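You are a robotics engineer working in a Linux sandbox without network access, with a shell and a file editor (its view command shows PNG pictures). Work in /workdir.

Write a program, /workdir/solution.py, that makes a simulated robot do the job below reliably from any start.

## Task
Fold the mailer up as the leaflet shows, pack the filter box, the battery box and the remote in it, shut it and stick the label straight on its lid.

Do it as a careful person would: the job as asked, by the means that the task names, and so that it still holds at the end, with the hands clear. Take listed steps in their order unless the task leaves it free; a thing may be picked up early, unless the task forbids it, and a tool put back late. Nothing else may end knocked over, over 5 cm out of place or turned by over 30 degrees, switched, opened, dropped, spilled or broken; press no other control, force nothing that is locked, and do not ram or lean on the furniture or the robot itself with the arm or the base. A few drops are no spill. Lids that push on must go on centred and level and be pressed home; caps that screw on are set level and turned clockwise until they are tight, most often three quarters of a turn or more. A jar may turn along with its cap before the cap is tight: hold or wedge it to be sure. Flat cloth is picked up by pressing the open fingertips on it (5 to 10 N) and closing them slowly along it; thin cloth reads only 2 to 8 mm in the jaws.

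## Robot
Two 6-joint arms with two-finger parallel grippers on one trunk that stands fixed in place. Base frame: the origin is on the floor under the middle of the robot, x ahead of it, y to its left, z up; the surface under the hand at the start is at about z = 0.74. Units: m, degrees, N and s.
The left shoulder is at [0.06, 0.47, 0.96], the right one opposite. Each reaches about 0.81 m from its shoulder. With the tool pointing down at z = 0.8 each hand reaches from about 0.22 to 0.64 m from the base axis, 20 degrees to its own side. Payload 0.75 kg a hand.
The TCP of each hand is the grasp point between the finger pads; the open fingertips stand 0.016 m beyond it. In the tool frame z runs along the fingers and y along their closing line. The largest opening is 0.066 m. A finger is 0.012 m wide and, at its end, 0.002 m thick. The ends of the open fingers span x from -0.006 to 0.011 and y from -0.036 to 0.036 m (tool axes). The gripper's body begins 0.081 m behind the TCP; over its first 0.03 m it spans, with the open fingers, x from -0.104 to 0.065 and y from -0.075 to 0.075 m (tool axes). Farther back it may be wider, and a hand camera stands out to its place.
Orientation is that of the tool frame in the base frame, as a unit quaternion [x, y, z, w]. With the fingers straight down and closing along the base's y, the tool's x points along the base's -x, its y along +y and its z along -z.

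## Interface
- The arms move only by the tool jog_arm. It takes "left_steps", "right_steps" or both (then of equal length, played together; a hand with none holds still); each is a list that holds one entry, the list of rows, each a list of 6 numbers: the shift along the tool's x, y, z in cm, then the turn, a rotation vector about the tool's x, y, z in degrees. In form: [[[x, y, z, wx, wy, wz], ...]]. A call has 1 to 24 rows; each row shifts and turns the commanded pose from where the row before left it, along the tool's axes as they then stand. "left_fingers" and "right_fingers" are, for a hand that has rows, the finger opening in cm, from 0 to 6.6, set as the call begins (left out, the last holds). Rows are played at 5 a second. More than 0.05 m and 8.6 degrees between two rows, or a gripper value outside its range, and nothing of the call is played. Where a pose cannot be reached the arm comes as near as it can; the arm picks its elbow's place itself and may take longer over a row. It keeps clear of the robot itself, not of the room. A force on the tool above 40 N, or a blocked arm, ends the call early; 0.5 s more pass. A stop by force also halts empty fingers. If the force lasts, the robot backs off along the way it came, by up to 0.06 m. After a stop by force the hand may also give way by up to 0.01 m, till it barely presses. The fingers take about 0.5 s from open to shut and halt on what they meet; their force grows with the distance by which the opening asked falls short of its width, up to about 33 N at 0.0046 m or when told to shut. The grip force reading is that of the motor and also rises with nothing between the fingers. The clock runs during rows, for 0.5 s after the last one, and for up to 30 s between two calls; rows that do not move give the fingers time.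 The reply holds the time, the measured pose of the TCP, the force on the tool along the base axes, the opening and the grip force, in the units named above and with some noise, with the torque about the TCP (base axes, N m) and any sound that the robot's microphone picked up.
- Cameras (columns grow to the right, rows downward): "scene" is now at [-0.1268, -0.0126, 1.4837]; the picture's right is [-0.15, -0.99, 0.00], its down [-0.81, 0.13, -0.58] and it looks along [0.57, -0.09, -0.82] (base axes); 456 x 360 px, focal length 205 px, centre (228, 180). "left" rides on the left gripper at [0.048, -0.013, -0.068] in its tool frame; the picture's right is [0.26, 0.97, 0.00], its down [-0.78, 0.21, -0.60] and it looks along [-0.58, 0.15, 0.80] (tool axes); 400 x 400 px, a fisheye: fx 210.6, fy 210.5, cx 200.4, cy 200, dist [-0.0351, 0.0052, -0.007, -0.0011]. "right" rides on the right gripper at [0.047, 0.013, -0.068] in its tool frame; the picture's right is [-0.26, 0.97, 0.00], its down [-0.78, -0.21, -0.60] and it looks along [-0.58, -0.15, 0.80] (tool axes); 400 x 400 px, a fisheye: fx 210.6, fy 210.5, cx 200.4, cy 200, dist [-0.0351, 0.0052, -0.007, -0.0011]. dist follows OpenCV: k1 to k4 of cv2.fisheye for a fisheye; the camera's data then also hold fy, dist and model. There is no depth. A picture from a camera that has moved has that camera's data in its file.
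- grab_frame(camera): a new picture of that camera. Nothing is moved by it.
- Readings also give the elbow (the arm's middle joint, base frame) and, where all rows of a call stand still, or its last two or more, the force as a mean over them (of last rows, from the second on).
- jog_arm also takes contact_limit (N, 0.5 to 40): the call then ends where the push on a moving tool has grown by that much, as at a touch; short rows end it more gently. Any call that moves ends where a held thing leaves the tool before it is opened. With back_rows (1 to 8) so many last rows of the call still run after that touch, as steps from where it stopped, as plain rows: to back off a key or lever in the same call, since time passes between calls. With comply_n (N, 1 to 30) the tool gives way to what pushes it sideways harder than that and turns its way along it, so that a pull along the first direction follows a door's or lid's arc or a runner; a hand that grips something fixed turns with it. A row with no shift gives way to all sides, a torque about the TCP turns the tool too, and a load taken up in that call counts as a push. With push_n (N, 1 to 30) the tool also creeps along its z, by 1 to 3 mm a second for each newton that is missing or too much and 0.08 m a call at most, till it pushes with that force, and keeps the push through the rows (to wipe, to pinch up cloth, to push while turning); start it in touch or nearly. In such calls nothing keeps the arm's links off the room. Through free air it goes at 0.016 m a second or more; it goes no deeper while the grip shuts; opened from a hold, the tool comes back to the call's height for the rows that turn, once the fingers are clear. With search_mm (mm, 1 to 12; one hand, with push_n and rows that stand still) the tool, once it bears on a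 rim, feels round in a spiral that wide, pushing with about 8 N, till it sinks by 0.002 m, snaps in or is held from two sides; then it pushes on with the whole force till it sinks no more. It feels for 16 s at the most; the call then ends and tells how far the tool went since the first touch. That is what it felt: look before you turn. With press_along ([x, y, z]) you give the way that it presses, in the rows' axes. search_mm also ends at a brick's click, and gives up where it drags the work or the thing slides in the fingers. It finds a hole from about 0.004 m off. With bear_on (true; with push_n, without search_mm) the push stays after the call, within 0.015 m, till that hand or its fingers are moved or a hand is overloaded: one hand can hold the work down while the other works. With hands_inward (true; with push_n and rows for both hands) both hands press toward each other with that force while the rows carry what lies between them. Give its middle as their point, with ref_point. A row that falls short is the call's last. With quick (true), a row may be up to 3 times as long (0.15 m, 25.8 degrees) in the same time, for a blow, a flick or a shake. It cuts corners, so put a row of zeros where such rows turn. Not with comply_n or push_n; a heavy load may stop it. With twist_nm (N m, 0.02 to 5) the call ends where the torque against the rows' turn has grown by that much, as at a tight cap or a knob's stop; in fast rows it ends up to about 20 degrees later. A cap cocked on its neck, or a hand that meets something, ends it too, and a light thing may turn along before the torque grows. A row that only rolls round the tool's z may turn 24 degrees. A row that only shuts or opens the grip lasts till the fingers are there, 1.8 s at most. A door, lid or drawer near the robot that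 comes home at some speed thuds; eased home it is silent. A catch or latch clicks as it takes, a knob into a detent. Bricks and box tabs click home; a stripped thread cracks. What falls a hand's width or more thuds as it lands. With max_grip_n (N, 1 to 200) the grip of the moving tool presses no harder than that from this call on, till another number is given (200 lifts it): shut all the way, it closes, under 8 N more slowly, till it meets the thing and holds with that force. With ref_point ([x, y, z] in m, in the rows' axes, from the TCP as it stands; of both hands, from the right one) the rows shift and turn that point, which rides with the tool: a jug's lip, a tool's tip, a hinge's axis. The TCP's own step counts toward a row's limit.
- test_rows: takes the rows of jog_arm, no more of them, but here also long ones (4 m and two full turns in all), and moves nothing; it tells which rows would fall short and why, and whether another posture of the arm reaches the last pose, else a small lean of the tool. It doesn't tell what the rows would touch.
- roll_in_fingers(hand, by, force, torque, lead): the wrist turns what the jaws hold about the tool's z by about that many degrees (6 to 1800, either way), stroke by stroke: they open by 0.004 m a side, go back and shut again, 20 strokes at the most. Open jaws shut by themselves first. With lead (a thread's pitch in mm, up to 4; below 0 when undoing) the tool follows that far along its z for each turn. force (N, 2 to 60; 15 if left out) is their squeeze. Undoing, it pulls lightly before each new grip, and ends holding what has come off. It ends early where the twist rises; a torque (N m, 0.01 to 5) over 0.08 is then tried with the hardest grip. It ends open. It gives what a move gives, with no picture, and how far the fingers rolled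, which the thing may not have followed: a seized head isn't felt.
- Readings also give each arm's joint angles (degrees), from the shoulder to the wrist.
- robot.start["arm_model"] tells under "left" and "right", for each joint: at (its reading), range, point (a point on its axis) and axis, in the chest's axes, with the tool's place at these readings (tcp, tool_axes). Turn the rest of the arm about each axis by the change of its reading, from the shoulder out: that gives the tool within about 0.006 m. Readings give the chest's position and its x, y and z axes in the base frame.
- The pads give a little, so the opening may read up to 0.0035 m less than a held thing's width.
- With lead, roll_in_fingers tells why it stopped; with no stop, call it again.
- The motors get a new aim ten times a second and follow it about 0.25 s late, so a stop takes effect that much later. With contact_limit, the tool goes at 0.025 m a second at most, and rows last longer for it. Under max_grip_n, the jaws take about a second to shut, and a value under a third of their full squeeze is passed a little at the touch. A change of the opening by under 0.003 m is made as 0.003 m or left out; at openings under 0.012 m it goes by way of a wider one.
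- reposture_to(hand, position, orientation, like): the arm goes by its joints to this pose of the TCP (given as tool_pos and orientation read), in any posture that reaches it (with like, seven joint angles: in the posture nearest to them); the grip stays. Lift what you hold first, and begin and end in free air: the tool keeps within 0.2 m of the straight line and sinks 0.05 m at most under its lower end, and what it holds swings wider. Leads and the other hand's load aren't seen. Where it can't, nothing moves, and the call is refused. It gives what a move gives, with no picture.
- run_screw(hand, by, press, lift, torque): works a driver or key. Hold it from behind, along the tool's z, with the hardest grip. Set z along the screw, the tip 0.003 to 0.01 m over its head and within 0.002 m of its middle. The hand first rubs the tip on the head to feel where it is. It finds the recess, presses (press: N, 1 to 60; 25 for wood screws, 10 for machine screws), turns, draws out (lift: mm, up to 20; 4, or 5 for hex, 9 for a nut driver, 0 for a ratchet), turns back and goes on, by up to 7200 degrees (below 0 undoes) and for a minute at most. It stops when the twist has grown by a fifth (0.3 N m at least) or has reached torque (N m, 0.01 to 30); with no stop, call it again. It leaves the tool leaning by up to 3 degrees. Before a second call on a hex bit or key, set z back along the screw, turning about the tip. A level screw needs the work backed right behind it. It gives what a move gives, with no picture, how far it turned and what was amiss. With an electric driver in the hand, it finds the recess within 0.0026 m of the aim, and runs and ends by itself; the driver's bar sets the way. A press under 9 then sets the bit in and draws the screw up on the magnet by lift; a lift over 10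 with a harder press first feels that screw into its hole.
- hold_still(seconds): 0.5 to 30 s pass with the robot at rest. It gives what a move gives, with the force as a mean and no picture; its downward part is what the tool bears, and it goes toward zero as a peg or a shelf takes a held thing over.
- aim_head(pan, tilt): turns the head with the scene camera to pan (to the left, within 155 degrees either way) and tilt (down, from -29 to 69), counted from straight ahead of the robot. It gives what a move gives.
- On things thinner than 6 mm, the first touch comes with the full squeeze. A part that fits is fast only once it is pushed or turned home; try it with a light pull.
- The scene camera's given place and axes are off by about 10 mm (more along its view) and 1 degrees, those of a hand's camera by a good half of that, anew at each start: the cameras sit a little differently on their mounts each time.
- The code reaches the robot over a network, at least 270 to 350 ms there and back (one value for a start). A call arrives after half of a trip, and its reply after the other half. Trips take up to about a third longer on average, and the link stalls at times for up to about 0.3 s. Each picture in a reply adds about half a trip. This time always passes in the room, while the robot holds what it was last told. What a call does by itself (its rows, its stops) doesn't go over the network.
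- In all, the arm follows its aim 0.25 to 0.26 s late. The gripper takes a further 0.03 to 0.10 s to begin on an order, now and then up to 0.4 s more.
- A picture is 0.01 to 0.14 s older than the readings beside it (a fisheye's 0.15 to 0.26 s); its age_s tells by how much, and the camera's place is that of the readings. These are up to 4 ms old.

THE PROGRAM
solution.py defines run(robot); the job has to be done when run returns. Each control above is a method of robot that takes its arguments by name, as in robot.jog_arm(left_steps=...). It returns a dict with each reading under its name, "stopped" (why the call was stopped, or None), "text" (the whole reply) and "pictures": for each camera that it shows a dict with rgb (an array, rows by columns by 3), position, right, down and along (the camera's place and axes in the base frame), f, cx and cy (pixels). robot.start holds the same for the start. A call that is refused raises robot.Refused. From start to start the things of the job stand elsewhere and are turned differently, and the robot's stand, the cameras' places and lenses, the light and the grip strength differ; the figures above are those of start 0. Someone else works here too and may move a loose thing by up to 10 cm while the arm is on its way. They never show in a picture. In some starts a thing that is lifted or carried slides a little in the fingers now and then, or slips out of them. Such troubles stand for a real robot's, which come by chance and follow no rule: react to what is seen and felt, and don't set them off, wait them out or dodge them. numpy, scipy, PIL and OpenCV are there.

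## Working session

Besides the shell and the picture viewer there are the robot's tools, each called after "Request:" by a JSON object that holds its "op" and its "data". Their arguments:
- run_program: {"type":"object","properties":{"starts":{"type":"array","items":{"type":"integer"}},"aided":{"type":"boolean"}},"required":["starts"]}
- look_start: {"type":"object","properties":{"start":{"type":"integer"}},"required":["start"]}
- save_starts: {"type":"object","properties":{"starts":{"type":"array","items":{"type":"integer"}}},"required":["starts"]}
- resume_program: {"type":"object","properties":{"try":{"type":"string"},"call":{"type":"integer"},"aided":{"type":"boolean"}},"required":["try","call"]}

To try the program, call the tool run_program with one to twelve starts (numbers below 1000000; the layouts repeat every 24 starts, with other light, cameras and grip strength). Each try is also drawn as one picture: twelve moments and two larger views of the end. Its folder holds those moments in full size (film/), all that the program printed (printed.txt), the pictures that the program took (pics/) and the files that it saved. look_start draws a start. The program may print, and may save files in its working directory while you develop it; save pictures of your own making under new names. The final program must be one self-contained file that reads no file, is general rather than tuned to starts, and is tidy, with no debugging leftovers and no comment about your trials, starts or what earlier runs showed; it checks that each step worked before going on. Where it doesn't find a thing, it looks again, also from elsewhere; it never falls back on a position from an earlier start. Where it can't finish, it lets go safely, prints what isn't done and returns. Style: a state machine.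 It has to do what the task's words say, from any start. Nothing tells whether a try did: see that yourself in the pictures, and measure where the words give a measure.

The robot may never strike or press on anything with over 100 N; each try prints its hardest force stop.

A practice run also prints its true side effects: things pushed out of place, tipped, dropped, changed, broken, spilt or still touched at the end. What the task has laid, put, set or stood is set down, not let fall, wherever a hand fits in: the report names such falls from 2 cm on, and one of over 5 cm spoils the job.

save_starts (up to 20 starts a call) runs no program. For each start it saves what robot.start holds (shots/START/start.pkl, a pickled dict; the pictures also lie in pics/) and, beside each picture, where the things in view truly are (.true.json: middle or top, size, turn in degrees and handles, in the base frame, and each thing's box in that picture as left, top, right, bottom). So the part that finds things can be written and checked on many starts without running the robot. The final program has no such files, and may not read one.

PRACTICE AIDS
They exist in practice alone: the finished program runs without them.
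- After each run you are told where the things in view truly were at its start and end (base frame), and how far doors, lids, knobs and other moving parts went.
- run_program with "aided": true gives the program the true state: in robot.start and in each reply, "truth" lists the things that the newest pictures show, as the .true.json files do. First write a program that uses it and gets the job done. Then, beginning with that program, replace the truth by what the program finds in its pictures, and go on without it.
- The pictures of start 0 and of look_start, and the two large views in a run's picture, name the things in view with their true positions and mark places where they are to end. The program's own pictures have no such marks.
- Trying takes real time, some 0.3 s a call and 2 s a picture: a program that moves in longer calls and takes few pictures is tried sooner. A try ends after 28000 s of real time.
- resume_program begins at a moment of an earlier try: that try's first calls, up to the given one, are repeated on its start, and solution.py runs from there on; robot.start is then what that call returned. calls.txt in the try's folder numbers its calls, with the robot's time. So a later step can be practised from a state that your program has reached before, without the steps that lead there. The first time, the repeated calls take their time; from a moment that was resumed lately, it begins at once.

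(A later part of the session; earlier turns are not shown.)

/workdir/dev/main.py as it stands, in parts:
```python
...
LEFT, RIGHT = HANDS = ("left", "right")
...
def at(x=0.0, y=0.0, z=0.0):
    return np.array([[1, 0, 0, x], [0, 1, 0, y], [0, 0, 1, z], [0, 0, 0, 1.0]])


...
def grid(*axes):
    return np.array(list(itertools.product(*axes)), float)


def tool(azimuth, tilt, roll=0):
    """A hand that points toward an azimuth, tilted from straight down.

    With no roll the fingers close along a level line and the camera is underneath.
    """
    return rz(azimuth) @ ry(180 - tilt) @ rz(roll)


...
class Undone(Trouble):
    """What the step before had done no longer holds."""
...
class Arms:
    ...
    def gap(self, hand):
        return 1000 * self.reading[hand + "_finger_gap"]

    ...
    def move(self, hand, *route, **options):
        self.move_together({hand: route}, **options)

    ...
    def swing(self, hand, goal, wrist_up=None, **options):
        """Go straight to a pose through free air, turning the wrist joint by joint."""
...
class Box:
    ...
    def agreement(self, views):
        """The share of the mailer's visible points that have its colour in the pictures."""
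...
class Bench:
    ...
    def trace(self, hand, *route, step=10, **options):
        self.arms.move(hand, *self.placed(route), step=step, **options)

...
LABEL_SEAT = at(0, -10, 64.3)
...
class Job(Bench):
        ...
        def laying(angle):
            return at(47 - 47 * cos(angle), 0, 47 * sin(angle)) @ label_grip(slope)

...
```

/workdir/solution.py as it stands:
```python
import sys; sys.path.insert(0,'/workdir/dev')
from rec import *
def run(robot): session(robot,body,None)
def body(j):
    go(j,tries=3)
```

Request:
{"op": "run_program", "data": {"starts": [128,129,130,131,134,135,136,137], "aided": true}}

```text
start 128: the program ran to its end; ended at 1713 s after 799 calls; force stops 0; side effects: none; picture: runs/083_start128/film.png
truly, at the start (base frame, m): mailer middle [0.35, -0.162, 0.741], turned -64.0 degrees; filter box middle [0.411, 0.182, 0.756], turned -105.0 degrees; mailer inside top [0.354, -0.16, 0.743], turned -64.0 degrees; battery box middle [0.488, 0.16, 0.756], turned -98.0 degrees; remote middle [0.337, 0.202, 0.756], turned -111.0 degrees; label middle [0.322, -0.477, 0.815], turned -81.0 degrees; order board middle [0.406, 0.183, 0.744], turned -105.0 degrees; mailer left inner wall middle [0.268, 0.007, 0.741], turned to -0.0 degrees (shut 90.0, open 0.0); mailer left wall top middle [0.282, -0.023, 0.741], turned to -0.0 degrees (shut 90.0, open 0.0); mailer left back ear middle [0.376, -0.03, 0.741], turned to 0.0 degrees (shut 90.0, open 0.0); mailer left lid wing middle [0.454, 0.0, 0.741], turned to 0.0 degrees (shut 90.0, open 0.0); mailer left outer wall middle [0.298, -0.054, 0.741], turned to -0.0 degrees (shut 90.0, open 0.0); mailer left front ear middle [0.23, -0.101, 0.741], turned to -0.0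 degrees (shut 90.0, open 0.0); mailer back wall middle [0.425, -0.126, 0.741], turned to -0.0 degrees (shut 90.0, open 0.0); mailer right front ear middle [0.324, -0.295, 0.741], turned to -0.0 degrees (shut 90.0, open 0.0); mailer right outer wall middle [0.403, -0.27, 0.741], turned to -0.0 degrees (shut 90.0, open 0.0)
truly, at the end (base frame, m): label middle [0.366, -0.03, 0.804], turned -73.0 degrees; mailer right wall top middle [0.388, -0.097, 0.804], turned to 92.8 degrees (shut 90.0, open 0.0); order board middle [0.407, 0.183, 0.744], turned -105.0 degrees; mailer left wall top middle [0.343, 0.067, 0.804], turned to 94.7 degrees (shut 90.0, open 0.0); mailer right outer wall middle [0.389, -0.101, 0.773], turned to 89.6 degrees (shut 90.0, open 0.0); mailer right inner wall middle [0.387, -0.094, 0.774], turned to 86.5 degrees (shut 90.0, open 0.0); mailer left outer wall middle [0.342, 0.07, 0.773], turned to 89.6 degrees (shut 90.0, open 0.0); mailer left inner wall middle [0.344, 0.063, 0.773], turned to 84.6 degrees (shut 90.0, open 0.0); mailer lid middle [0.366, -0.015, 0.802], turned to 91.5 degrees (shut 90.0, open 0.0); mailer back wall middle [0.415, -0.002, 0.773], turned to 91.1 degrees (shut 90.0, open 0.0); mailer front wall middle [0.316, -0.029, 0.773], turned to 89.2 degrees (shut 90.0, open 0.0); label feeder middle [0.371, -0.47, 0.777], turned -82.0 degrees
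truly, parts that move: mailer left inner wall turns from 90 (shut) to 0 (open) degrees: -0 at the start, -0 to 109.6 on the way, 84.6 at the end; mailer left wall top turns from 90 (shut) to 0 (open) degrees: -0 at the start, -0 to 98.4 on the way, 94.7 at the end; mailer left back ear turns from 90 (shut) to 0 (open) degrees: 0 at the start, -34.2 to 172 on the way, 89.9 at the end; mailer left lid wing turns from 90 (shut) to 0 (open) degrees: 0 at the start, 0 to 162 on the way, 93.7 at the end; mailer left outer wall turns from 90 (shut) to 0 (open) degrees: -0 at the start, -0 to 90.6 on the way, 89.6 at the end; mailer left front ear turns from 90 (shut) to 0 (open) degrees: -0 at the start, -25.3 to 172 on the way, 89.9 at the end; mailer back wall turns from 90 (shut) to 0 (open) degrees: -0 at the start, -0 to 134.7 on the way, 91.1 at the end; mailer right front ear turns from 90 (shut) to 0 (open) degrees: -0 at the start, -23.2 to 172 on the way, 89.8 at the end

start 129: the program ran to its end; ended at 1535 s after 717 calls; force stops 0; side effects: none; picture: runs/083_start129/film.png
truly, at the start (base frame, m): mailer middle [0.297, -0.018, 0.741], turned -125.0 degrees; filter box middle [0.359, 0.268, 0.756], turned 88.0 degrees; mailer inside top [0.301, -0.02, 0.743], turned -125.0 degrees; battery box middle [0.279, 0.272, 0.756], turned 94.0 degrees; remote middle [0.436, 0.264, 0.756], turned 81.0 degrees; label middle [0.328, -0.378, 0.815], turned -72.0 degrees; order board middle [0.364, 0.268, 0.744], turned 87.0 degrees; mailer right outer wall middle [0.229, -0.116, 0.741], turned to -0.0 degrees (shut 90.0, open 0.0); mailer back wall middle [0.366, -0.066, 0.741], turned to -0.0 degrees (shut 90.0, open 0.0); mailer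 right back ear middle [0.303, -0.153, 0.741], turned to 0.0 degrees (shut 90.0, open 0.0); mailer left inner wall middle [0.406, 0.137, 0.741], turned to -0.0 degrees (shut 90.0, open 0.0); mailer front wall middle [0.23, 0.029, 0.741], turned to 0.0 degrees (shut 90.0, open 0.0); mailer right wall top middle [0.209, -0.145, 0.741], turned to -0.0 degrees (shut 90.0, open 0.0); mailer right front ear middle [0.169, -0.059, 0.741], turned to -0.0 degrees (shut 90.0, open 0.0); mailer left wall top middle [0.386, 0.109, 0.741], turned to -0.0 degrees (shut 90.0, open 0.0); mailer left front ear middle [0.292, 0.117, 0.741], turned to -0.0 degrees (shut 90.0, open 0.0)
truly, at the end (base frame, m): label middle [0.363, 0.002, 0.804], turned -77.0 degrees; order board middle [0.364, 0.267, 0.744], turned 87.0 degrees; mailer right wall top middle [0.384, -0.063, 0.804], turned to 94.6 degrees (shut 90.0, open 0.0); mailer left wall top middle [0.34, 0.102, 0.804], turned to 94.7 degrees (shut 90.0, open 0.0); mailer right outer wall middle [0.385, -0.066, 0.773], turned to 89.6 degrees (shut 90.0, open 0.0); label feeder middle [0.374, -0.363, 0.777], turned -72.0 degrees; mailer left outer wall middle [0.34, 0.105, 0.773], turned to 89.6 degrees (shut 90.0, open 0.0); mailer left lid wing middle [0.344, 0.094, 0.779], turned to 90.7 degrees (shut 90.0, open 0.0); mailer right inner wall middle [0.383, -0.059, 0.773], turned to 84.7 degrees (shut 90.0, open 0.0); mailer left inner wall middle [0.341, 0.098, 0.773], turned to 84.6 degrees (shut 90.0, open 0.0); mailer lid middle [0.363, 0.019, 0.802], turned to 91.5 degrees (shut 90.0, open 0.0); mailer back wall middle [0.411, 0.032, 0.773], turned to 91.1 degrees (shut 90.0, open 0.0); mailer front wall middle [0.312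, 0.006, 0.773], turned to 89.2 degrees (shut 90.0, open 0.0); mailer leaflet middle [0.76, -0.081, 0.873], turned -90.0 degrees
truly, parts that move: mailer right outer wall turns from 90 (shut) to 0 (open) degrees: -0 at the start, -0 to 90.7 on the way, 89.6 at the end; mailer back wall turns from 90 (shut) to 0 (open) degrees: -0 at the start, -0 to 140 on the way, 91.1 at the end; mailer right back ear turns from 90 (shut) to 0 (open) degrees: 0 at the start, -1.3 to 172 on the way, 89.5 at the end; mailer left inner wall turns from 90 (shut) to 0 (open) degrees: -0 at the start, -0 to 100.4 on the way, 84.6 at the end; mailer front wall turns from 90 (shut) to 0 (open) degrees: 0 at the start, 0 to 143.7 on the way, 89.2 at the end; mailer right wall top turns from 90 (shut) to 0 (open) degrees: -0 at the start, -0 to 98.4 on the way, 94.6 at the end; mailer right front ear turns from 90 (shut) to 0 (open) degrees: -0 at the start, -20.4 to 172 on the way, 89.5 at the end; mailer left wall top turns from 90 (shut) to 0 (open) degrees: -0 at the start, -0 to 97.9 on the way, 94.7 at the end

start 130: the program ran to its end; ended at 1416 s after 655 calls; force stops 0; side effects: none; picture: runs/083_start130/film.png
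truly, at the start (base frame, m): mailer middle [0.349, -0.006, 0.741], turned -100.0 degrees; filter box middle [0.429, 0.337, 0.756], turned -110.0 degrees; mailer inside top [0.353, -0.006, 0.743], turned -100.0 degrees; battery box middle [0.504, 0.309, 0.756], turned -103.0 degrees; remote middle [0.357, 0.364, 0.756], turned -116.0 degrees; label middle [0.375, -0.331, 0.815], turned -122.0 degrees; mailer left inner wall middle [0.382, 0.18, 0.741], turned to -0.0 degrees (shut 90.0, open 0.0); mailer left wall top middle [0.376, 0.147, 0.741], turned to -0.0 degrees (shut 90.0, open 0.0); mailer left outer wall middle [0.37, 0.112, 0.741], turned to -0.0 degrees (shut 90.0, open 0.0); mailer left front ear middle [0.288, 0.115, 0.741], turned to -0.0 degrees (shut 90.0, open 0.0); order board middle [0.424, 0.339, 0.744], turned -110.0 degrees; mailer left back ear middle [0.448, 0.086, 0.741], turned to 0.0 degrees (shut 90.0, open 0.0); mailer front wall middle [0.268, 0.009, 0.741], turned to 0.0 degrees (shut 90.0, open 0.0); mailer left lid wing middle [0.528, 0.064, 0.741], turned to 0.0 degrees (shut 90.0, open 0.0); mailer right front ear middle [0.25, -0.097, 0.741], turned to -0.0 degrees (shut 90.0, open 0.0); mailer right outer wall middle [0.328, -0.124, 0.741], turned to -0.0 degrees (shut 90.0, open 0.0)
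truly, at the end (base frame, m): label middle [0.365, -0.007, 0.804], turned -78.0 degrees; mailer right wall top middle [0.381, -0.076, 0.804], turned to 94.3 degrees (shut 90.0, open 0.0); mailer left wall top middle [0.346, 0.091, 0.804], turned to 94.7 degrees (shut 90.0, open 0.0); mailer right outer wall middle [0.381, -0.079, 0.773], turned to 89.6 degrees (shut 90.0, open 0.0); mailer right inner wall middle [0.38, -0.072, 0.773], turned to 85.0 degrees (shut 90.0, open 0.0); mailer right lid wing middle [0.379, -0.062, 0.78], turned to 103.2 degrees (shut 90.0, open 0.0); label feeder middle [0.416, -0.356, 0.777], turned -123.0 degrees; order board middle [0.424, 0.339, 0.744], turned -110.0 degrees; mailer left outer wall middle [0.345, 0.094, 0.773], turned to 89.6 degrees (shut 90.0, open 0.0); mailer left lid wing middle [0.35, 0.081, 0.779], turned to 96.1 degrees (shut 90.0, open 0.0); mailer left inner wall middle [0.347, 0.087, 0.773], turned to 84.6 degrees (shut 90.0, open 0.0); mailer lid middle [0.364, 0.008, 0.802], turned to 91.5 degrees (shut 90.0, open 0.0); mailer back wall middle [0.413, 0.018, 0.773], turned to 91.2 degrees (shut 90.0, open 0.0); mailer front wall middle [0.313, -0.003, 0.773], turned to 89.2 degrees (shut 90.0, open 0.0); mailer leaflet middle [0.767, -0.051, 0.873], turned -89.0 degrees
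truly, parts that move: mailer left inner wall turns from 90 (shut) to 0 (open) degrees: -0 at the start, -0 to 104 on the way, 84.6 at the end; mailer left wall top turns from 90 (shut) to 0 (open) degrees: -0 at the start, -0 to 94.9 on the way, 94.7 at the end; mailer left outer wall turns from 90 (shut) to 0 (open) degrees: -0 at the start, -0 to 90.7 on the way, 89.6 at the end; mailer left front ear turns from 90 (shut) to 0 (open) degrees: -0 at the start, -43.7 to 172 on the way, 89.4 at the end; mailer left back ear turns from 90 (shut) to 0 (open) degrees: 0 at the start, -24.3 to 172 on the way, 89.5 at the end; mailer front wall turns from 90 (shut) to 0 (open) degrees: 0 at the start, 0 to 141.2 on the way, 89.2 at the end; mailer left lid wing turns from 90 (shut) to 0 (open) degrees: 0 at the start, 0 to 161.8 on the way, 96.1 at the end; mailer right front ear turns from 90 (shut) to 0 (open) degrees: -0 at the start, -13.1 to 172 on the way, 89.5 at the end

start 131: the program ran to its end; ended at 1455 s after 669 calls; force stops 0; side effects: none; picture: runs/083_start131/film.png
truly, at the start (base frame, m): mailer middle [0.331, -0.056, 0.741], turned -89.0 degrees; filter box middle [0.424, 0.338, 0.756], turned 163.0 degrees; mailer inside top [0.335, -0.056, 0.743], turned -89.0 degrees; battery box middle [0.401, 0.261, 0.756], turned 170.0 degrees; remote middle [0.447, 0.412, 0.756], turned 157.0 degrees; label middle [0.311, -0.388, 0.815], turned -56.0 degrees; order board middle [0.426, 0.343, 0.744], turned 163.0 degrees; mailer front wall middle [0.248, -0.058, 0.741], turned to 0.0 degrees (shut 90.0, open 0.0); mailer left inner wall middle [0.327, 0.133, 0.741], turned to -0.0 degrees (shut 90.0, open 0.0); mailer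 right front ear middle [0.252, -0.165, 0.741], turned to -0.0 degrees (shut 90.0, open 0.0); mailer left front ear middle [0.247, 0.05, 0.741], turned to -0.0 degrees (shut 90.0, open 0.0); mailer right outer wall middle [0.334, -0.176, 0.741], turned to -0.0 degrees (shut 90.0, open 0.0); mailer back wall middle [0.414, -0.054, 0.741], turned to -0.0 degrees (shut 90.0, open 0.0); mailer left outer wall middle [0.328, 0.064, 0.741], turned to -0.0 degrees (shut 90.0, open 0.0); mailer left wall top middle [0.328, 0.099, 0.741], turned to -0.0 degrees (shut 90.0, open 0.0); mailer right wall top middle [0.334, -0.211, 0.741], turned to -0.0 degrees (shut 90.0, open 0.0)
truly, at the end (base frame, m): label middle [0.37, -0.015, 0.804], turned -76.0 degrees; mailer right wall top middle [0.387, -0.085, 0.804], turned to 94.6 degrees (shut 90.0, open 0.0); mailer left wall top middle [0.347, 0.08, 0.805], turned to 89.7 degrees (shut 90.0, open 0.0); mailer right outer wall middle [0.388, -0.088, 0.773], turned to 89.6 degrees (shut 90.0, open 0.0); label feeder middle [0.353, -0.36, 0.777], turned -57.0 degrees; mailer right inner wall middle [0.386, -0.081, 0.773], turned to 84.7 degrees (shut 90.0, open 0.0); mailer right lid wing middle [0.385, -0.072, 0.78], turned to 103.1 degrees (shut 90.0, open 0.0); order board middle [0.426, 0.343, 0.744], turned 163.0 degrees; mailer left outer wall middle [0.346, 0.084, 0.773], turned to 89.6 degrees (shut 90.0, open 0.0); mailer left inner wall middle [0.347, 0.077, 0.774], turned to 89.6 degrees (shut 90.0, open 0.0); mailer lid middle [0.367, -0.002, 0.802], turned to 91.5 degrees (shut 90.0, open 0.0); mailer back wall middle [0.416, 0.01, 0.773], turned to 91.2 degrees (shut 90.0, open 0.0); mailer front wall middle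 [0.316, -0.015, 0.773], turned to 89.2 degrees (shut 90.0, open 0.0); mailer leaflet middle [0.757, 0.076, 0.873], turned -89.0 degrees
truly, parts that move: mailer front wall turns from 90 (shut) to 0 (open) degrees: 0 at the start, 0 to 142.9 on the way, 89.2 at the end; mailer left inner wall turns from 90 (shut) to 0 (open) degrees: -0 at the start, -0 to 110.2 on the way, 89.6 at the end; mailer right front ear turns from 90 (shut) to 0 (open) degrees: -0 at the start, -18 to 172 on the way, 89.8 at the end; mailer left front ear turns from 90 (shut) to 0 (open) degrees: -0 at the start, -42.8 to 172 on the way, 89.4 at the end; mailer right outer wall turns from 90 (shut) to 0 (open) degrees: -0 at the start, -0.1 to 90.7 on the way, 89.6 at the end; mailer back wall turns from 90 (shut) to 0 (open) degrees: -0 at the start, -0 to 139.7 on the way, 91.2 at the end; mailer left outer wall turns from 90 (shut) to 0 (open) degrees: -0 at the start, -0 to 90.7 on the way, 89.6 at the end; mailer left wall top turns from 90 (shut) to 0 (open) degrees: -0 at the start, -0 to 96.9 on the way, 89.7 at the end

start 134: the program ran to its end; ended at 1427 s after 652 calls; force stops 0; side effects: none; picture: runs/083_start134/film.png
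truly, at the start (base frame, m): mailer middle [0.35, -0.061, 0.741], turned -71.0 degrees; filter box middle [0.363, 0.312, 0.756], turned -104.0 degrees; mailer inside top [0.354, -0.06, 0.743], turned -71.0 degrees; battery box middle [0.44, 0.292, 0.756], turned -97.0 degrees; remote middle [0.288, 0.331, 0.756], turned -110.0 degrees; label middle [0.325, -0.332, 0.815], turned -107.0 degrees; order board middle [0.358, 0.313, 0.744], turned -104.0 degrees; mailer front wall middle [0.272, -0.087, 0.741], turned to 0.0 degrees (shut 90.0, open 0.0); mailer left front ear middle [0.239, 0.015, 0.741], turned to -0.0 degrees (shut 90.0, open 0.0); mailer left inner wall middle [0.29, 0.118, 0.741], turned to -0.0 degrees (shut 90.0, open 0.0); mailer left outer wall middle [0.312, 0.053, 0.741], turned to -0.0 degrees (shut 90.0, open 0.0); mailer left back ear middle [0.393, 0.067, 0.741], turned to 0.0 degrees (shut 90.0, open 0.0); mailer right front ear middle [0.307, -0.189, 0.741], turned to -0.0 degrees (shut 90.0, open 0.0); mailer left lid wing middle [0.474, 0.086, 0.741], turned to 0.0 degrees (shut 90.0, open 0.0); mailer left wall top middle [0.301, 0.086, 0.741], turned to -0.0 degrees (shut 90.0, open 0.0); mailer back wall middle [0.429, -0.035, 0.741], turned to -0.0 degrees (shut 90.0, open 0.0)
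truly, at the end (base frame, m): label middle [0.373, -0.013, 0.804], turned -75.0 degrees; mailer right wall top middle [0.389, -0.082, 0.804], turned to 94.0 degrees (shut 90.0, open 0.0); mailer left wall top middle [0.348, 0.083, 0.804], turned to 94.7 degrees (shut 90.0, open 0.0); mailer right outer wall middle [0.39, -0.086, 0.773], turned to 89.6 degrees (shut 90.0, open 0.0); order board middle [0.357, 0.313, 0.744], turned -104.0 degrees; label feeder middle [0.371, -0.346, 0.777], turned -107.0 degrees; mailer right inner wall middle [0.388, -0.079, 0.773], turned to 85.3 degrees (shut 90.0, open 0.0); mailer right lid wing middle [0.387, -0.069, 0.78], turned to 103.2 degrees (shut 90.0, open 0.0); mailer left outer wall middle [0.347, 0.086, 0.773], turned to 89.6 degrees (shut 90.0, open 0.0); mailer left inner wall middle [0.349, 0.079, 0.773], turned to 84.6 degrees (shut 90.0, open 0.0); mailer lid middle [0.369, 0.0, 0.802], turned to 91.5 degrees (shut 90.0, open 0.0); mailer front wall middle [0.318, -0.012, 0.773], turned to 89.2 degrees (shut 90.0, open 0.0); mailer back wall middle [0.418, 0.013, 0.773], turned to 91.2 degrees (shut 90.0, open 0.0)
truly, parts that move: mailer front wall turns from 90 (shut) to 0 (open) degrees: 0 at the start, 0 to 140.8 on the way, 89.2 at the end; mailer left front ear turns from 90 (shut) to 0 (open) degrees: -0 at the start, -18 to 172 on the way, 89.4 at the end; mailer left inner wall turns from 90 (shut) to 0 (open) degrees: -0 at the start, -0 to 110.1 on the way, 84.6 at the end; mailer left outer wall turns from 90 (shut) to 0 (open) degrees: -0 at the start, -0 to 90.7 on the way, 89.6 at the end; mailer left back ear turns from 90 (shut) to 0 (open) degrees: 0 at the start, -23.9 to 172 on the way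, 90 at the end; mailer right front ear turns from 90 (shut) to 0 (open) degrees: -0 at the start, -12.1 to 172 on the way, 89.6 at the end; mailer left lid wing turns from 90 (shut) to 0 (open) degrees: 0 at the start, 0 to 159.5 on the way, 93.3 at the end; mailer left wall top turns from 90 (shut) to 0 (open) degrees: -0 at the start, -0 to 94.8 on the way, 94.7 at the end

start 135: the program ran to its end; ended at 1504 s after 678 calls; force stops 0; side effects: none; picture: runs/083_start135/film.png
truly, at the start (base frame, m): mailer middle [0.343, 0.038, 0.741], turned -122.0 degrees; filter box middle [0.383, 0.348, 0.756], turned -79.0 degrees; mailer inside top [0.347, 0.036, 0.743], turned -122.0 degrees; battery box middle [0.461, 0.363, 0.756], turned -72.0 degrees; remote middle [0.307, 0.333, 0.756], turned -85.0 degrees; label middle [0.318, -0.374, 0.815], turned -81.0 degrees; order board middle [0.378, 0.347, 0.744], turned -79.0 degrees; mailer left inner wall middle [0.444, 0.197, 0.741], turned to -0.0 degrees (shut 90.0, open 0.0); mailer right outer wall middle [0.279, -0.063, 0.741], turned to -0.0 degrees (shut 90.0, open 0.0); mailer right front ear middle [0.217, -0.009, 0.741], turned to -0.0 degrees (shut 90.0, open 0.0); mailer left wall top middle [0.426, 0.169, 0.741], turned to -0.0 degrees (shut 90.0, open 0.0); mailer right wall top middle [0.26, -0.093, 0.741], turned to -0.0 degrees (shut 90.0, open 0.0); mailer front wall middle [0.273, 0.082, 0.741], turned to 0.0 degrees (shut 90.0, open 0.0); mailer right back ear middle [0.355, -0.097, 0.741], turned to 0.0 degrees (shut 90.0, open 0.0); mailer left front ear middle [0.332, 0.172, 0.741], turned to -0.0 degrees (shut 90.0, open 0.0); mailer right inner wall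 middle [0.242, -0.121, 0.741], turned to -0.0 degrees (shut 90.0, open 0.0)
truly, at the end (base frame, m): label middle [0.365, -0.007, 0.804], turned -77.0 degrees; mailer right wall top middle [0.384, -0.077, 0.804], turned to 93.1 degrees (shut 90.0, open 0.0); mailer left wall top middle [0.34, 0.088, 0.804], turned to 94.7 degrees (shut 90.0, open 0.0); mailer right outer wall middle [0.385, -0.08, 0.773], turned to 89.6 degrees (shut 90.0, open 0.0); mailer right inner wall middle [0.383, -0.073, 0.773], turned to 86.2 degrees (shut 90.0, open 0.0); label feeder middle [0.366, -0.366, 0.777], turned -81.0 degrees; mailer left outer wall middle [0.339, 0.091, 0.773], turned to 89.6 degrees (shut 90.0, open 0.0); order board middle [0.378, 0.346, 0.744], turned -79.0 degrees; mailer left lid wing middle [0.344, 0.079, 0.779], turned to 93.7 degrees (shut 90.0, open 0.0); mailer left inner wall middle [0.341, 0.084, 0.773], turned to 84.6 degrees (shut 90.0, open 0.0); mailer lid middle [0.362, 0.005, 0.802], turned to 91.5 degrees (shut 90.0, open 0.0); mailer back wall middle [0.411, 0.018, 0.773], turned to 91.1 degrees (shut 90.0, open 0.0); mailer front wall middle [0.312, -0.008, 0.773], turned to 89.2 degrees (shut 90.0, open 0.0); mailer leaflet middle [0.765, 0.048, 0.873], turned -91.0 degrees
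truly, parts that move: mailer left inner wall turns from 90 (shut) to 0 (open) degrees: -0 at the start, -0 to 110.6 on the way, 84.6 at the end; mailer right outer wall turns from 90 (shut) to 0 (open) degrees: -0 at the start, -0.1 to 90.7 on the way, 89.6 at the end; mailer right front ear turns from 90 (shut) to 0 (open) degrees: -0 at the start, -10.3 to 172 on the way, 89.5 at the end; mailer left wall top turns from 90 (shut) to 0 (open) degrees: -0 at the start, -0 to 94.8 on the way, 94.7 at the end; mailer right wall top turns from 90 (shut) to 0 (open) degrees: -0 at the start, -0 to 99 on the way, 93.1 at the end; mailer front wall turns from 90 (shut) to 0 (open) degrees: 0 at the start, 0 to 139.9 on the way, 89.2 at the end; mailer right back ear turns from 90 (shut) to 0 (open) degrees: 0 at the start, -1.3 to 172 on the way, 89.5 at the end; mailer left front ear turns from 90 (shut) to 0 (open) degrees: -0 at the start, -23.9 to 172 on the way, 89.4 at the end

start 136: the program ran to its end; ended at 1483 s after 679 calls; force stops 0; side effects: none; picture: runs/083_start136/film.png
truly, at the start (base frame, m): mailer middle [0.329, 0.024, 0.741], turned -93.0 degrees; filter box middle [0.383, 0.342, 0.756], turned -105.0 degrees; mailer inside top [0.333, 0.024, 0.743], turned -93.0 degrees; battery box middle [0.46, 0.321, 0.756], turned -98.0 degrees; remote middle [0.309, 0.361, 0.756], turned -111.0 degrees; label middle [0.335, -0.388, 0.815], turned -80.0 degrees; mailer right outer wall middle [0.322, -0.096, 0.741], turned to -0.0 degrees (shut 90.0, open 0.0); mailer right back ear middle [0.404, -0.088, 0.741], turned to 0.0 degrees (shut 90.0, open 0.0); mailer right wall top middle [0.32, -0.131, 0.741], turned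 to -0.0 degrees (shut 90.0, open 0.0); mailer back wall middle [0.412, 0.019, 0.741], turned to -0.0 degrees (shut 90.0, open 0.0); mailer right front ear middle [0.241, -0.079, 0.741], turned to -0.0 degrees (shut 90.0, open 0.0); mailer right inner wall middle [0.318, -0.165, 0.741], turned to -0.0 degrees (shut 90.0, open 0.0); mailer front wall middle [0.247, 0.029, 0.741], turned to 0.0 degrees (shut 90.0, open 0.0); mailer right lid wing middle [0.487, -0.086, 0.741], turned to 0.0 degrees (shut 90.0, open 0.0); order board middle [0.378, 0.343, 0.744], turned -105.0 degrees; mailer lid middle [0.493, 0.014, 0.741], turned to -0.0 degrees (shut 90.0, open 0.0)
truly, at the end (base frame, m): label middle [0.368, -0.014, 0.804], turned -76.0 degrees; mailer right wall top middle [0.385, -0.083, 0.804], turned to 91.0 degrees (shut 90.0, open 0.0); mailer left wall top middle [0.344, 0.082, 0.805], turned to 89.9 degrees (shut 90.0, open 0.0); mailer right outer wall middle [0.386, -0.086, 0.773], turned to 89.6 degrees (shut 90.0, open 0.0); label feeder middle [0.382, -0.38, 0.777], turned -80.0 degrees; mailer right inner wall middle [0.384, -0.079, 0.774], turned to 88.4 degrees (shut 90.0, open 0.0); mailer left outer wall middle [0.343, 0.086, 0.773], turned to 89.6 degrees (shut 90.0, open 0.0); mailer left inner wall middle [0.345, 0.079, 0.774], turned to 89.4 degrees (shut 90.0, open 0.0); order board middle [0.378, 0.343, 0.744], turned -105.0 degrees; mailer lid middle [0.365, 0.0, 0.802], turned to 91.5 degrees (shut 90.0, open 0.0); mailer back wall middle [0.414, 0.012, 0.773], turned to 91.1 degrees (shut 90.0, open 0.0); mailer front wall middle [0.314, -0.013, 0.773], turned to 89.2 degrees (shut 90.0, open 0.0); mailer leaflet middle [0.757, 0.036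, 0.873], turned -79.0 degrees
truly, parts that move: mailer right outer wall turns from 90 (shut) to 0 (open) degrees: -0 at the start, -0 to 90.7 on the way, 89.6 at the end; mailer right back ear turns from 90 (shut) to 0 (open) degrees: 0 at the start, -1.2 to 172 on the way, 89.5 at the end; mailer right wall top turns from 90 (shut) to 0 (open) degrees: -0 at the start, -0 to 98.9 on the way, 91 at the end; mailer back wall turns from 90 (shut) to 0 (open) degrees: -0 at the start, -0 to 138 on the way, 91.1 at the end; mailer right front ear turns from 90 (shut) to 0 (open) degrees: -0 at the start, -20.2 to 172 on the way, 89.5 at the end; mailer right inner wall turns from 90 (shut) to 0 (open) degrees: -0 at the start, -0 to 110.1 on the way, 88.4 at the end; mailer front wall turns from 90 (shut) to 0 (open) degrees: 0 at the start, 0 to 143.8 on the way, 89.2 at the end; mailer right lid wing turns from 90 (shut) to 0 (open) degrees: 0 at the start, 0 to 172 on the way, 103.1 at the end

start 137: the program ran to its end; ended at 1588 s after 756 calls; force stops 0; side effects: none; picture: runs/083_start137/film.png
truly, at the start (base frame, m): mailer middle [0.328, -0.048, 0.741], turned -72.0 degrees; filter box middle [0.407, 0.234, 0.756], turned -96.0 degrees; mailer inside top [0.332, -0.047, 0.743], turned -72.0 degrees; battery box middle [0.487, 0.225, 0.756], turned -90.0 degrees; remote middle [0.331, 0.243, 0.756], turned -103.0 degrees; label middle [0.379, -0.434, 0.815], turned -94.0 degrees; order board middle [0.402, 0.235, 0.744], turned -97.0 degrees; mailer left inner wall middle [0.268, 0.131, 0.741], turned to -0.0 degrees (shut 90.0, open 0.0); mailer left back ear middle [0.372, 0.08, 0.741], turned to 0.0 degrees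 (shut 90.0, open 0.0); mailer left wall top middle [0.279, 0.099, 0.741], turned to -0.0 degrees (shut 90.0, open 0.0); mailer left lid wing middle [0.452, 0.099, 0.741], turned to 0.0 degrees (shut 90.0, open 0.0); mailer left outer wall middle [0.29, 0.066, 0.741], turned to -0.0 degrees (shut 90.0, open 0.0); mailer front wall middle [0.25, -0.074, 0.741], turned to 0.0 degrees (shut 90.0, open 0.0); mailer right front ear middle [0.285, -0.176, 0.741], turned to -0.0 degrees (shut 90.0, open 0.0); mailer left front ear middle [0.217, 0.028, 0.741], turned to -0.0 degrees (shut 90.0, open 0.0); mailer back wall middle [0.407, -0.022, 0.741], turned to -0.0 degrees (shut 90.0, open 0.0)
truly, at the end (base frame, m): label middle [0.375, -0.024, 0.804], turned -74.0 degrees; mailer right wall top middle [0.393, -0.09, 0.805], turned to 82.3 degrees (shut 90.0, open 0.0); order board middle [0.403, 0.236, 0.744], turned -97.0 degrees; mailer left wall top middle [0.349, 0.074, 0.805], turned to 83.6 degrees (shut 90.0, open 0.0); mailer right outer wall middle [0.394, -0.094, 0.773], turned to 89.6 degrees (shut 90.0, open 0.0); mailer right inner wall middle [0.392, -0.087, 0.775], turned to 97.0 degrees (shut 90.0, open 0.0); mailer left outer wall middle [0.348, 0.077, 0.773], turned to 89.6 degrees (shut 90.0, open 0.0); mailer left inner wall middle [0.35, 0.07, 0.775], turned to 95.7 degrees (shut 90.0, open 0.0); mailer lid middle [0.371, -0.008, 0.802], turned to 91.5 degrees (shut 90.0, open 0.0); label feeder middle [0.428, -0.437, 0.777], turned -94.0 degrees; mailer back wall middle [0.42, 0.005, 0.773], turned to 91.1 degrees (shut 90.0, open 0.0); mailer front wall middle [0.321, -0.022, 0.773], turned to 89.2 degrees (shut 90.0, open 0.0); mailer leaflet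 middle [0.776, -0.038, 0.873], turned -88.0 degrees
truly, parts that move: mailer left inner wall turns from 90 (shut) to 0 (open) degrees: -0 at the start, -0 to 110 on the way, 95.7 at the end; mailer left back ear turns from 90 (shut) to 0 (open) degrees: 0 at the start, -23.5 to 172 on the way, 89.5 at the end; mailer left wall top turns from 90 (shut) to 0 (open) degrees: -0 at the start, -0 to 89.1 on the way, 83.6 at the end; mailer left lid wing turns from 90 (shut) to 0 (open) degrees: 0 at the start, 0 to 158.2 on the way, 92.3 at the end; mailer left outer wall turns from 90 (shut) to 0 (open) degrees: -0 at the start, -0 to 90.7 on the way, 89.6 at the end; mailer front wall turns from 90 (shut) to 0 (open) degrees: 0 at the start, 0 to 139.3 on the way, 89.2 at the end; mailer right front ear turns from 90 (shut) to 0 (open) degrees: -0 at the start, -9 to 172 on the way, 89.5 at the end; mailer left front ear turns from 90 (shut) to 0 (open) degrees: -0 at the start, -23 to 172 on the way, 89.4 at the end
```

```bash
cd /workdir; cp -r src keep/src_083
grep -E "^(Trying|Standing|EXC|   !)" runs/083_start*/out.txt | grep -v -e click -e "held thing" | cut -c6-200; for f in runs/083_start*/out.txt; do echo -n "$(dirname $f | cut -d/ -f2): "; awk '/== roll the left/,/== fold the right back/;/== roll the right/,/== pick up the filter/' $f | grep -o -E "(back|front|lt|rt)=[0-9]+|click|Trying|== roll|== press" | tr '\n' ' '; echo; done; grep -h -o -E " a[0-9]+ " runs/08[23]_start*/out.txt | sort | uniq -c | tr -s ' \n' ' '
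```

```text
083_start128/out.txt:Trying to lift the front wall: the fingers missed the front edge.
083_start128/out.txt:Trying to pack the battery box: the battery box slipped out of the fingers.
083_start136/out.txt:Trying to pick up the remote: the remote has been moved.
083_start137/out.txt:Trying to pick up the filter box: the filter box has been moved.
083_start128: == roll front=86 lt=41 back=89 click lt=80 == press lt=94 == roll rt=54 click rt=82 == press rt=93 
083_start129: == roll front=86 lt=42 back=90 click front=88 lt=81 == press lt=94 == roll rt=54 click rt=82 == press rt=95 
083_start130: == roll front=84 lt=42 back=89 click front=88 lt=81 == press lt=89 == roll rt=54 click rt=82 == press rt=94 
083_start131: == roll front=85 lt=42 back=90 click front=88 lt=81 == press lt=90 == roll rt=54 click rt=80 == press rt=95 
083_start134: == roll front=84 lt=42 back=89 click front=88 lt=79 == press lt=94 == roll rt=54 click rt=82 == press rt=94 
083_start135: == roll front=83 lt=41 back=89 lt=69 front=91 click lt=79 == press lt=95 == roll rt=54 click rt=82 == press rt=93 
083_start136: == roll front=85 lt=40 back=89 click front=88 lt=80 == press front=88 lt=90 == roll rt=54 click rt=80 == press rt=91 
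083_start137: == roll front=83 lt=40 back=88 click front=88 lt=79 == press lt=83 == roll rt=54 click rt=80 == press 
 18 a100 2 a77 4 a78 6 a79 6 a80 7 a81 10 a82 2 a84 3 a85 9 a86 4 a87 6 a88 5 a89 2 a90 1 a93 5 a94 12 a95 62 a96 185 a97 532 a98 628 a99 
```

```bash
cd /workdir && grep -h -E " a(7|8)[0-9] " runs/08[23]_start*/out.txt | awk '{print $2,$4}' | sort | awk '{a[$1]=a[$1]" "$2} END{for(k in a) print k,a[k]}'; grep -B7 -A10 "^Trying to lift" runs/083_start128/out.txt | cut -c1-150;  grep -B7 -A18 "^Trying to pack" runs/083_start128/out.txt | cut -c1-170; grep -h "right gap" runs/08[23]_start*/out.txt | awk '$3>40{printf $3" "}'
```

```text
lay_label  a84 a84 a86 a86 a86 a86 a86 a86 a86 a86 a87 a87 a88 a88
trouble_in/press_label  a78 a78 a78 a78 a79 a79 a80 a80 a80 a81 a81 a81 a81 a81 a81 a82 a82 a82
trouble_in/lay_label  a82 a85 a85 a85 a86 a87 a87 a88 a88 a88 a88 a89 a89 a89 a89 a89
press_label  a77 a77 a79 a79 a79 a79 a80 a80 a80 a81 a82 a82 a82 a82 a82 a82
== square the blank call 40 t97
20 square_blank (347,-166,25) a99 e(-3,-4,-1)
23 square_blank (397,-136,4) a98 e(-2,-5,-1)
== lift the front wall call 59 t154
26 lift_front_wall/press/approach (397,-137,4) a98 e(-2,-6,-1)
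29 lift_front_wall/approach (395,-136,4) a97 e(-4,-6,-1)
   right gap 52.6
Trying to lift the front wall: the fingers missed the front edge.
32 recover (433,-131,6) a96 e(-2,-6,-1) front=0[70]
32 recover (433,-131,6) a98 e(-2,-6,-1) front=0
== lift the front wall call 86 t225
35 lift_front_wall/press/approach (433,-132,6) a98 e(-2,-7,-1)
38 lift_front_wall/approach (432,-131,6) a95 e(-3,-6,-1)
   right gap 60.6
41 lift_front_wall/confirm (433,-130,7) a97 e(-4,-5,-1) front=12
41 lift_front_wall/confirm (433,-130,7) a97 e(-4,-5,-1)
== fold the front wall call 113 t293
44 fold_front_wall/press/approach (434,-131,6) a97 e(-3,-6,-2)
189 pick_up batter q1.00 e[ 2 -7 -1] -1 tilt0 moved[ 0  0 -1  0  0  0]
190 pick_up batter q0.99 e[ 2 -7  0] -1 tilt0 moved[0 0 0 0 0 0]
   left gap 55.4
   ! pick_up stopped in row 8 (left hand): the held thing left the tool; the commanded pose is now the measured one
== pack the battery box call 518 t1105
193 pack/slide (364,-33,0) a97 e(-1,-5,-1)
196 pack (364,-32,-0) a98 e(-1,-4,-1)
Trying to pack the battery box: the battery box slipped out of the fingers.
199 recover (364,-33,0) a97 e(-1,-5,-1)
== pick up the battery box call 540 t1145
201 pick_up/find/search batter q1.36 e[ 2 -7  0] -1 tilt0 moved[  4  -5   0   0   0 -10]
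204 pick_up/hold/approach (365,-33,0) a98 e(-0,-5,-1)
   right gap 1.8
207 pick_up/hold (364,-34,0) a99 e(-1,-4,-1)
210 pick_up/slide (363,-105,-0) a98 e(-2,-4,-0)
211 pick_up batter q1.00 e[ 1 -7  0] -1 tilt0 moved[-1  0 -1  0  0  0]
212 pick_up batter q0.99 e[ 1 -7  0] -1 tilt0 moved[0 0 0 0 0 0]
   left gap 55.7
== pack the battery box call 574 t1208
215 pack/slide (365,-35,1) a98 e(-1,-5,-0)
218 pack (365,-34,0) a98 e(-1,-4,-1)
218 pack batter q0.86 e[-2 -4  0] -1 tilt4 moved[-1 -1  0  0  0  0]
   left gap 62.6
221 pack (365,-35,1) a98 e(0,-4,-1)
221 pack batter q1.23 e[-1 -5  1] -2 tilt0 moved[ 0 -2  0  0  0  0]
== pick up the remote call 596 t1249
59.6 60.1 64.6 59.8 65.5 65.5 65.1 65.6 60.8 65.4 52.6 60.6 64.5 65.2 62.9 63.5 62.5 65.3 60.0 
```

```bash
cd /workdir && grep -E "! (trouble_in/)?(pick_up|pack|peel_label|lay_label)" runs/0[678]*_start*/out.txt | cut -c6-130; echo; grep -h -E " (trouble_in/)?pack (filter|batter|remote)" runs/07[46]*/out.txt runs/08*/out.txt | grep -v "tilt0" | sed 's/.*pack //' | awk '{t=$0; sub(/.*tilt/,"",t); split(t,a," "); printf "%s:%s ", substr($1,1,1), a[1]}'; echo; grep -h -E "lay_label label" runs/07[46]*/out.txt runs/08*/out.txt | sed 's/.*moved//' | tr -s ' \n' ' '
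```

```text
065_start8/out.txt:   ! pick_up stops so far: 1, the hardest at 40 N stopped in row 9 (left hand): the force on the tool pass
065_start8/out.txt:   ! pick_up/stand_back/withdraw stops so far: 1, the hardest at 40 N
065_start8/out.txt:   ! pick_up/stand_back/withdraw stops so far: 1, the hardest at 40 N
065_start8/out.txt:   ! pick_up/stand_back/watch/swing stops so far: 1, the hardest at 40 N
065_start8/out.txt:   ! pick_up/stand_back/withdraw stops so far: 1, the hardest at 40 N
065_start8/out.txt:   ! pick_up/stand_back/withdraw stops so far: 1, the hardest at 40 N
065_start8/out.txt:   ! pick_up/stand_back/watch/swing stops so far: 1, the hardest at 40 N
065_start8/out.txt:   ! pick_up/find/swing stops so far: 1, the hardest at 40 N
065_start8/out.txt:   ! pick_up/find/swing stops so far: 1, the hardest at 40 N
065_start8/out.txt:   ! pick_up/swing stops so far: 1, the hardest at 40 N
065_start8/out.txt:   ! pick_up/swing stops so far: 1, the hardest at 40 N
065_start8/out.txt:   ! pick_up stops so far: 1, the hardest at 40 N
065_start8/out.txt:   ! pick_up stops so far: 1, the hardest at 40 N
065_start8/out.txt:   ! pick_up stops so far: 1, the hardest at 40 N
065_start8/out.txt:   ! pick_up/fingers stops so far: 1, the hardest at 40 N
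065_start8/out.txt:   ! pick_up stops so far: 1, the hardest at 40 N
065_start8/out.txt:   ! pack/swing stops so far: 1, the hardest at 40 N
065_start8/out.txt:   ! pack stops so far: 1, the hardest at 40 N
065_start8/out.txt:   ! pack/swing stops so far: 1, the hardest at 40 N
065_start8/out.txt:   ! pack stops so far: 1, the hardest at 40 N
065_start8/out.txt:   ! pack stops so far: 1, the hardest at 40 N
065_start8/out.txt:   ! pack stops so far: 1, the hardest at 40 N
065_start8/out.txt:   ! pack/fingers stops so far: 1, the hardest at 40 N
065_start8/out.txt:   ! pack stops so far: 1, the hardest at 40 N
065_start8/out.txt:   ! pack/withdraw stops so far: 1, the hardest at 40 N
065_start8/out.txt:   ! pack/withdraw stops so far: 1, the hardest at 40 N
065_start8/out.txt:   ! pick_up/hold/approach/swing stops so far: 1, the hardest at 40 N
065_start8/out.txt:   ! pick_up/hold/approach/swing stops so far: 1, the hardest at 40 N
065_start8/out.txt:   ! pick_up/hold/approach/swing stops so far: 1, the hardest at 40 N
065_start8/out.txt:   ! pick_up/hold/approach/swing stops so far: 1, the hardest at 40 N
065_start8/out.txt:   ! pick_up/hold/approach stops so far: 1, the hardest at 40 N
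065_start8/out.txt:   ! pick_up/hold/approach stops so far: 1, the hardest at 40 N
065_start8/out.txt:   ! pick_up/hold/pinch/fingers stops so far: 1, the hardest at 40 N
065_start8/out.txt:   ! pick_up/hold stops so far: 1, the hardest at 40 N
065_start8/out.txt:   ! pick_up/slide stops so far: 1, the hardest at 40 N
065_start8/out.txt:   ! pick_up/slide stops so far: 1, the hardest at 40 N
065_start8/out.txt:   ! pick_up/stand_back/withdraw stops so far: 1, the hardest at 40 N
065_start8/out.txt:   ! pick_up/stand_back/withdraw stops so far: 1, the hardest at 40 N
065_start8/out.txt:   ! pick_up/stand_back/watch/swing stops so far: 1, the hardest at 40 N
065_start8/out.txt:   ! pick_up/stand_back/withdraw stops so far: 1, the hardest at 40 N
065_start8/out.txt:   ! pick_up/stand_back/withdraw stops so far: 1, the hardest at 40 N
065_start8/out.txt:   ! pick_up/stand_back/watch/swing stops so far: 1, the hardest at 40 N
065_start8/out.txt:   ! pick_up/stand_back/watch/swing stops so far: 1, the hardest at 40 N
065_start8/out.txt:   ! pick_up/find/swing stops so far: 1, the hardest at 40 N
065_start8/out.txt:   ! pick_up/find/swing stops so far: 1, the hardest at 40 N
065_start8/out.txt:   ! pick_up/swing stops so far: 1, the hardest at 40 N
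065_start8/out.txt:   ! pick_up/swing stops so far: 1, the hardest at 40 N
065_start8/out.txt:   ! pick_up/swing stops so far: 1, the hardest at 40 N
065_start8/out.txt:   ! pick_up stops so far: 1, the hardest at 40 N
065_start8/out.txt:   ! pick_up stops so far: 1, the hardest at 40 N
065_start8/out.txt:   ! pick_up stops so far: 1, the hardest at 40 N
065_start8/out.txt:   ! pick_up/fingers stops so far: 1, the hardest at 40 N
065_start8/out.txt:   ! pick_up stops so far: 1, the hardest at 40 N
065_start8/out.txt:   ! pack/swing stops so far: 1, the hardest at 40 N
065_start8/out.txt:   ! pack stops so far: 1, the hardest at 40 N
065_start8/out.txt:   ! pack stops so far: 1, the hardest at 40 N
065_start8/out.txt:   ! pack stops so far: 1, the hardest at 40 N
065_start8/out.txt:   ! pack/fingers stops so far: 1, the hardest at 40 N
065_start8/out.txt:   ! pack stops so far: 1, the hardest at 40 N
065_start8/out.txt:   ! pack/withdraw stops so far: 1, the hardest at 40 N
065_start8/out.txt:   ! pack/withdraw stops so far: 1, the hardest at 40 N
067_start17/out.txt:   ! pick_up stopped in row 6 (left hand): the held thing left the tool; the commanded pose is now the me
067_start6/out.txt:   ! peel_label right hand out of reach, approached as far as the arm can: row 9 (row 9: the arm would mee
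067_start6/out.txt:   ! peel_label right hand out of reach, approached as far as the arm can: row 9 (row 9: the arm would mee
073_start11/out.txt:   ! peel_label stopped in row 2 (right hand): the force on the tool passed its limit at 59 N (the readin
076_start30/out.txt:   ! pick_up stopped in row 11 (left hand): the held thing left the tool; the commanded pose is now the m
083_start128/out.txt:   ! pick_up stopped in row 8 (left hand): the held thing left the tool; the commanded pose is now the m

f:9 b:4 r:4 f:9 b:5 r:4 f:8 b:4 f:9 b:4 r:4 f:9 b:4 r:4 f:9 b:4 r:4 f:9 b:4 r:4 f:9 b:4 r:4 f:9 b:4 r:4 f:9 b:4 r:4 f:9 b:4 r:4 f:9 b:4 r:4 f:9 b:4 r:4 f:9 b:4 r:4 f:9 b:4 r:4 f:9 b:4 r:4 f:9 b:4 r:4 f:9 b:4 r:4 f:9 b:5 r:4 f:9 b:4 r:4 f:9 b:4 f:9 b:4 r:4 f:9 b:3 r:4 f:9 b:4 r:4 f:9 b:4 r:4 f:9 b:4 r:4 f:9 b:4 r:4 f:9 b:4 r:4 f:9 b:4 r:4 f:9 b:4 r:4 f:9 b:4 r:4 f:9 b:4 r:4 f:9 b:4 r:4 f:9 b:4 r:4 f:10 b:4 r:4 f:9 b:4 r:4 f:9 b:4 r:4 f:9 b:4 r:4 
[ 5 1 0 5 -1 -6] [10 1 0 4 0 -2] [7 0 0 5 0 2] [ -2 2 0 6 0 -10] [ 5 2 0 4 1 -2] [ 5 -3 0 5 -1 -8] [-1 1 0 5 -1 1] [2 6 0 5 0 0] [ 3 0 0 5 -1 -2] [ 3 0 0 5 0 -4] [3 3 0 4 0 3] [ 0 0 0 5 -2 -7] [ 0 1 0 5 -1 -2] [5 2 0 5 0 0] [ 1 4 0 4 -1 0] [2 2 0 4 0 3] [0 4 0 5 0 1] [-1 1 0 6 -1 -1] [ 0 2 0 5 0 -1] [1 1 0 4 1 0] [ 5 -1 0 5 -1 -5] [ 1 2 0 5 0 -3] [ 7 -4 0 5 0 -3] [ 3 4 0 5 0 -1] [ 4 3 0 5 -1 2] [ 0 4 0 5 -1 -1] [ 0 3 0 4 0 -2] [ 0 4 0 6 -1 -3] [ 6 0 0 5 0 -4] [7 2 0 5 0 6] [ 1 4 0 5 -1 -1] [ 2 1 0 5 0 -1] [ 2 3 0 5 0 -4] [ 3 10 0 4 0 7] [ 0 3 0 5 -1 2] [ 0 7 0 5 0 -3] 
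```

```bash
cd /workdir && dev/ed <<'E'
sub('''        self.arms.move(LEFT, at(z=160) @ thing.pose @ turned, step=15)

    def check_load(self, name):
        if self.arms.gap(LEFT) < 12:
            self.carrier = None
            raise Undone(f"the {name} slipped out of the fingers")
''','''        self.arms.move(LEFT, at(z=160) @ thing.pose @ turned, step=15)
        self.check_load(name, Trouble)

    def check_load(self, name, kind=Undone):
        if self.arms.gap(LEFT) < 12:
            self.carrier = None
            raise kind(f"the {name} slipped out of the fingers")
''')
sub('agreement(views) > 0.72','agreement(views) > 0.66')
sub('tool(0, 16, 180), 18)','tool(0, 16, 180), 21)')
sub('''        self.arms.swing(RIGHT, self.box.pose @ LABEL_SEAT @ at(0, -40, 50) @ laying(slope))
''','''        if not self.carrier:
            return
        self.arms.swing(RIGHT, self.box.pose @ LABEL_SEAT @ at(0, -40, 50) @ laying(slope))
''')
sub('''        self.trace(LEFT, at(z=25) @ presser, gap=0)
''','''        self.carrier = None
        self.trace(LEFT, at(z=25) @ presser, gap=0)
''')
sub('''gap=8)
        self.carrier = None
''','''gap=8)
''')
sub('''        """Press the label on all over, and see that it lies straight on the shut lid."""
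        for x, y in grid((24, 0, -24), (30, 0, -30)):
            spot = LABEL_SEAT @ at(x, y, 1) @ tool(-115, 42)
''','''        """Press the label on all over, and see that it lies straight on the shut lid."""
        for x, y in grid((24, 0, -24), (30, 0, -30)):
            spot = LABEL_SEAT @ at(x, y, 1) @ tool(-115, 42)
''')
sub('''    """Run an action. Returns the trouble that it met, or None."""
    try:
        action(*arguments)
    except Trouble as trouble:''','''    """Run an action. Returns the trouble that it met, a failed computation included, or None."""
    try:
        action(*arguments)
    except (Trouble, ValueError) as trouble:''')
E
cp dev/main.py solution.py; python -c "
import numpy as np; print(issubclass(np.linalg.LinAlgError,ValueError)); import solution; print(len(solution.STATES))"; awk 'length>110' solution.py | wc -l; cp -r src keep/src_084
```

```text
True
27
1
```

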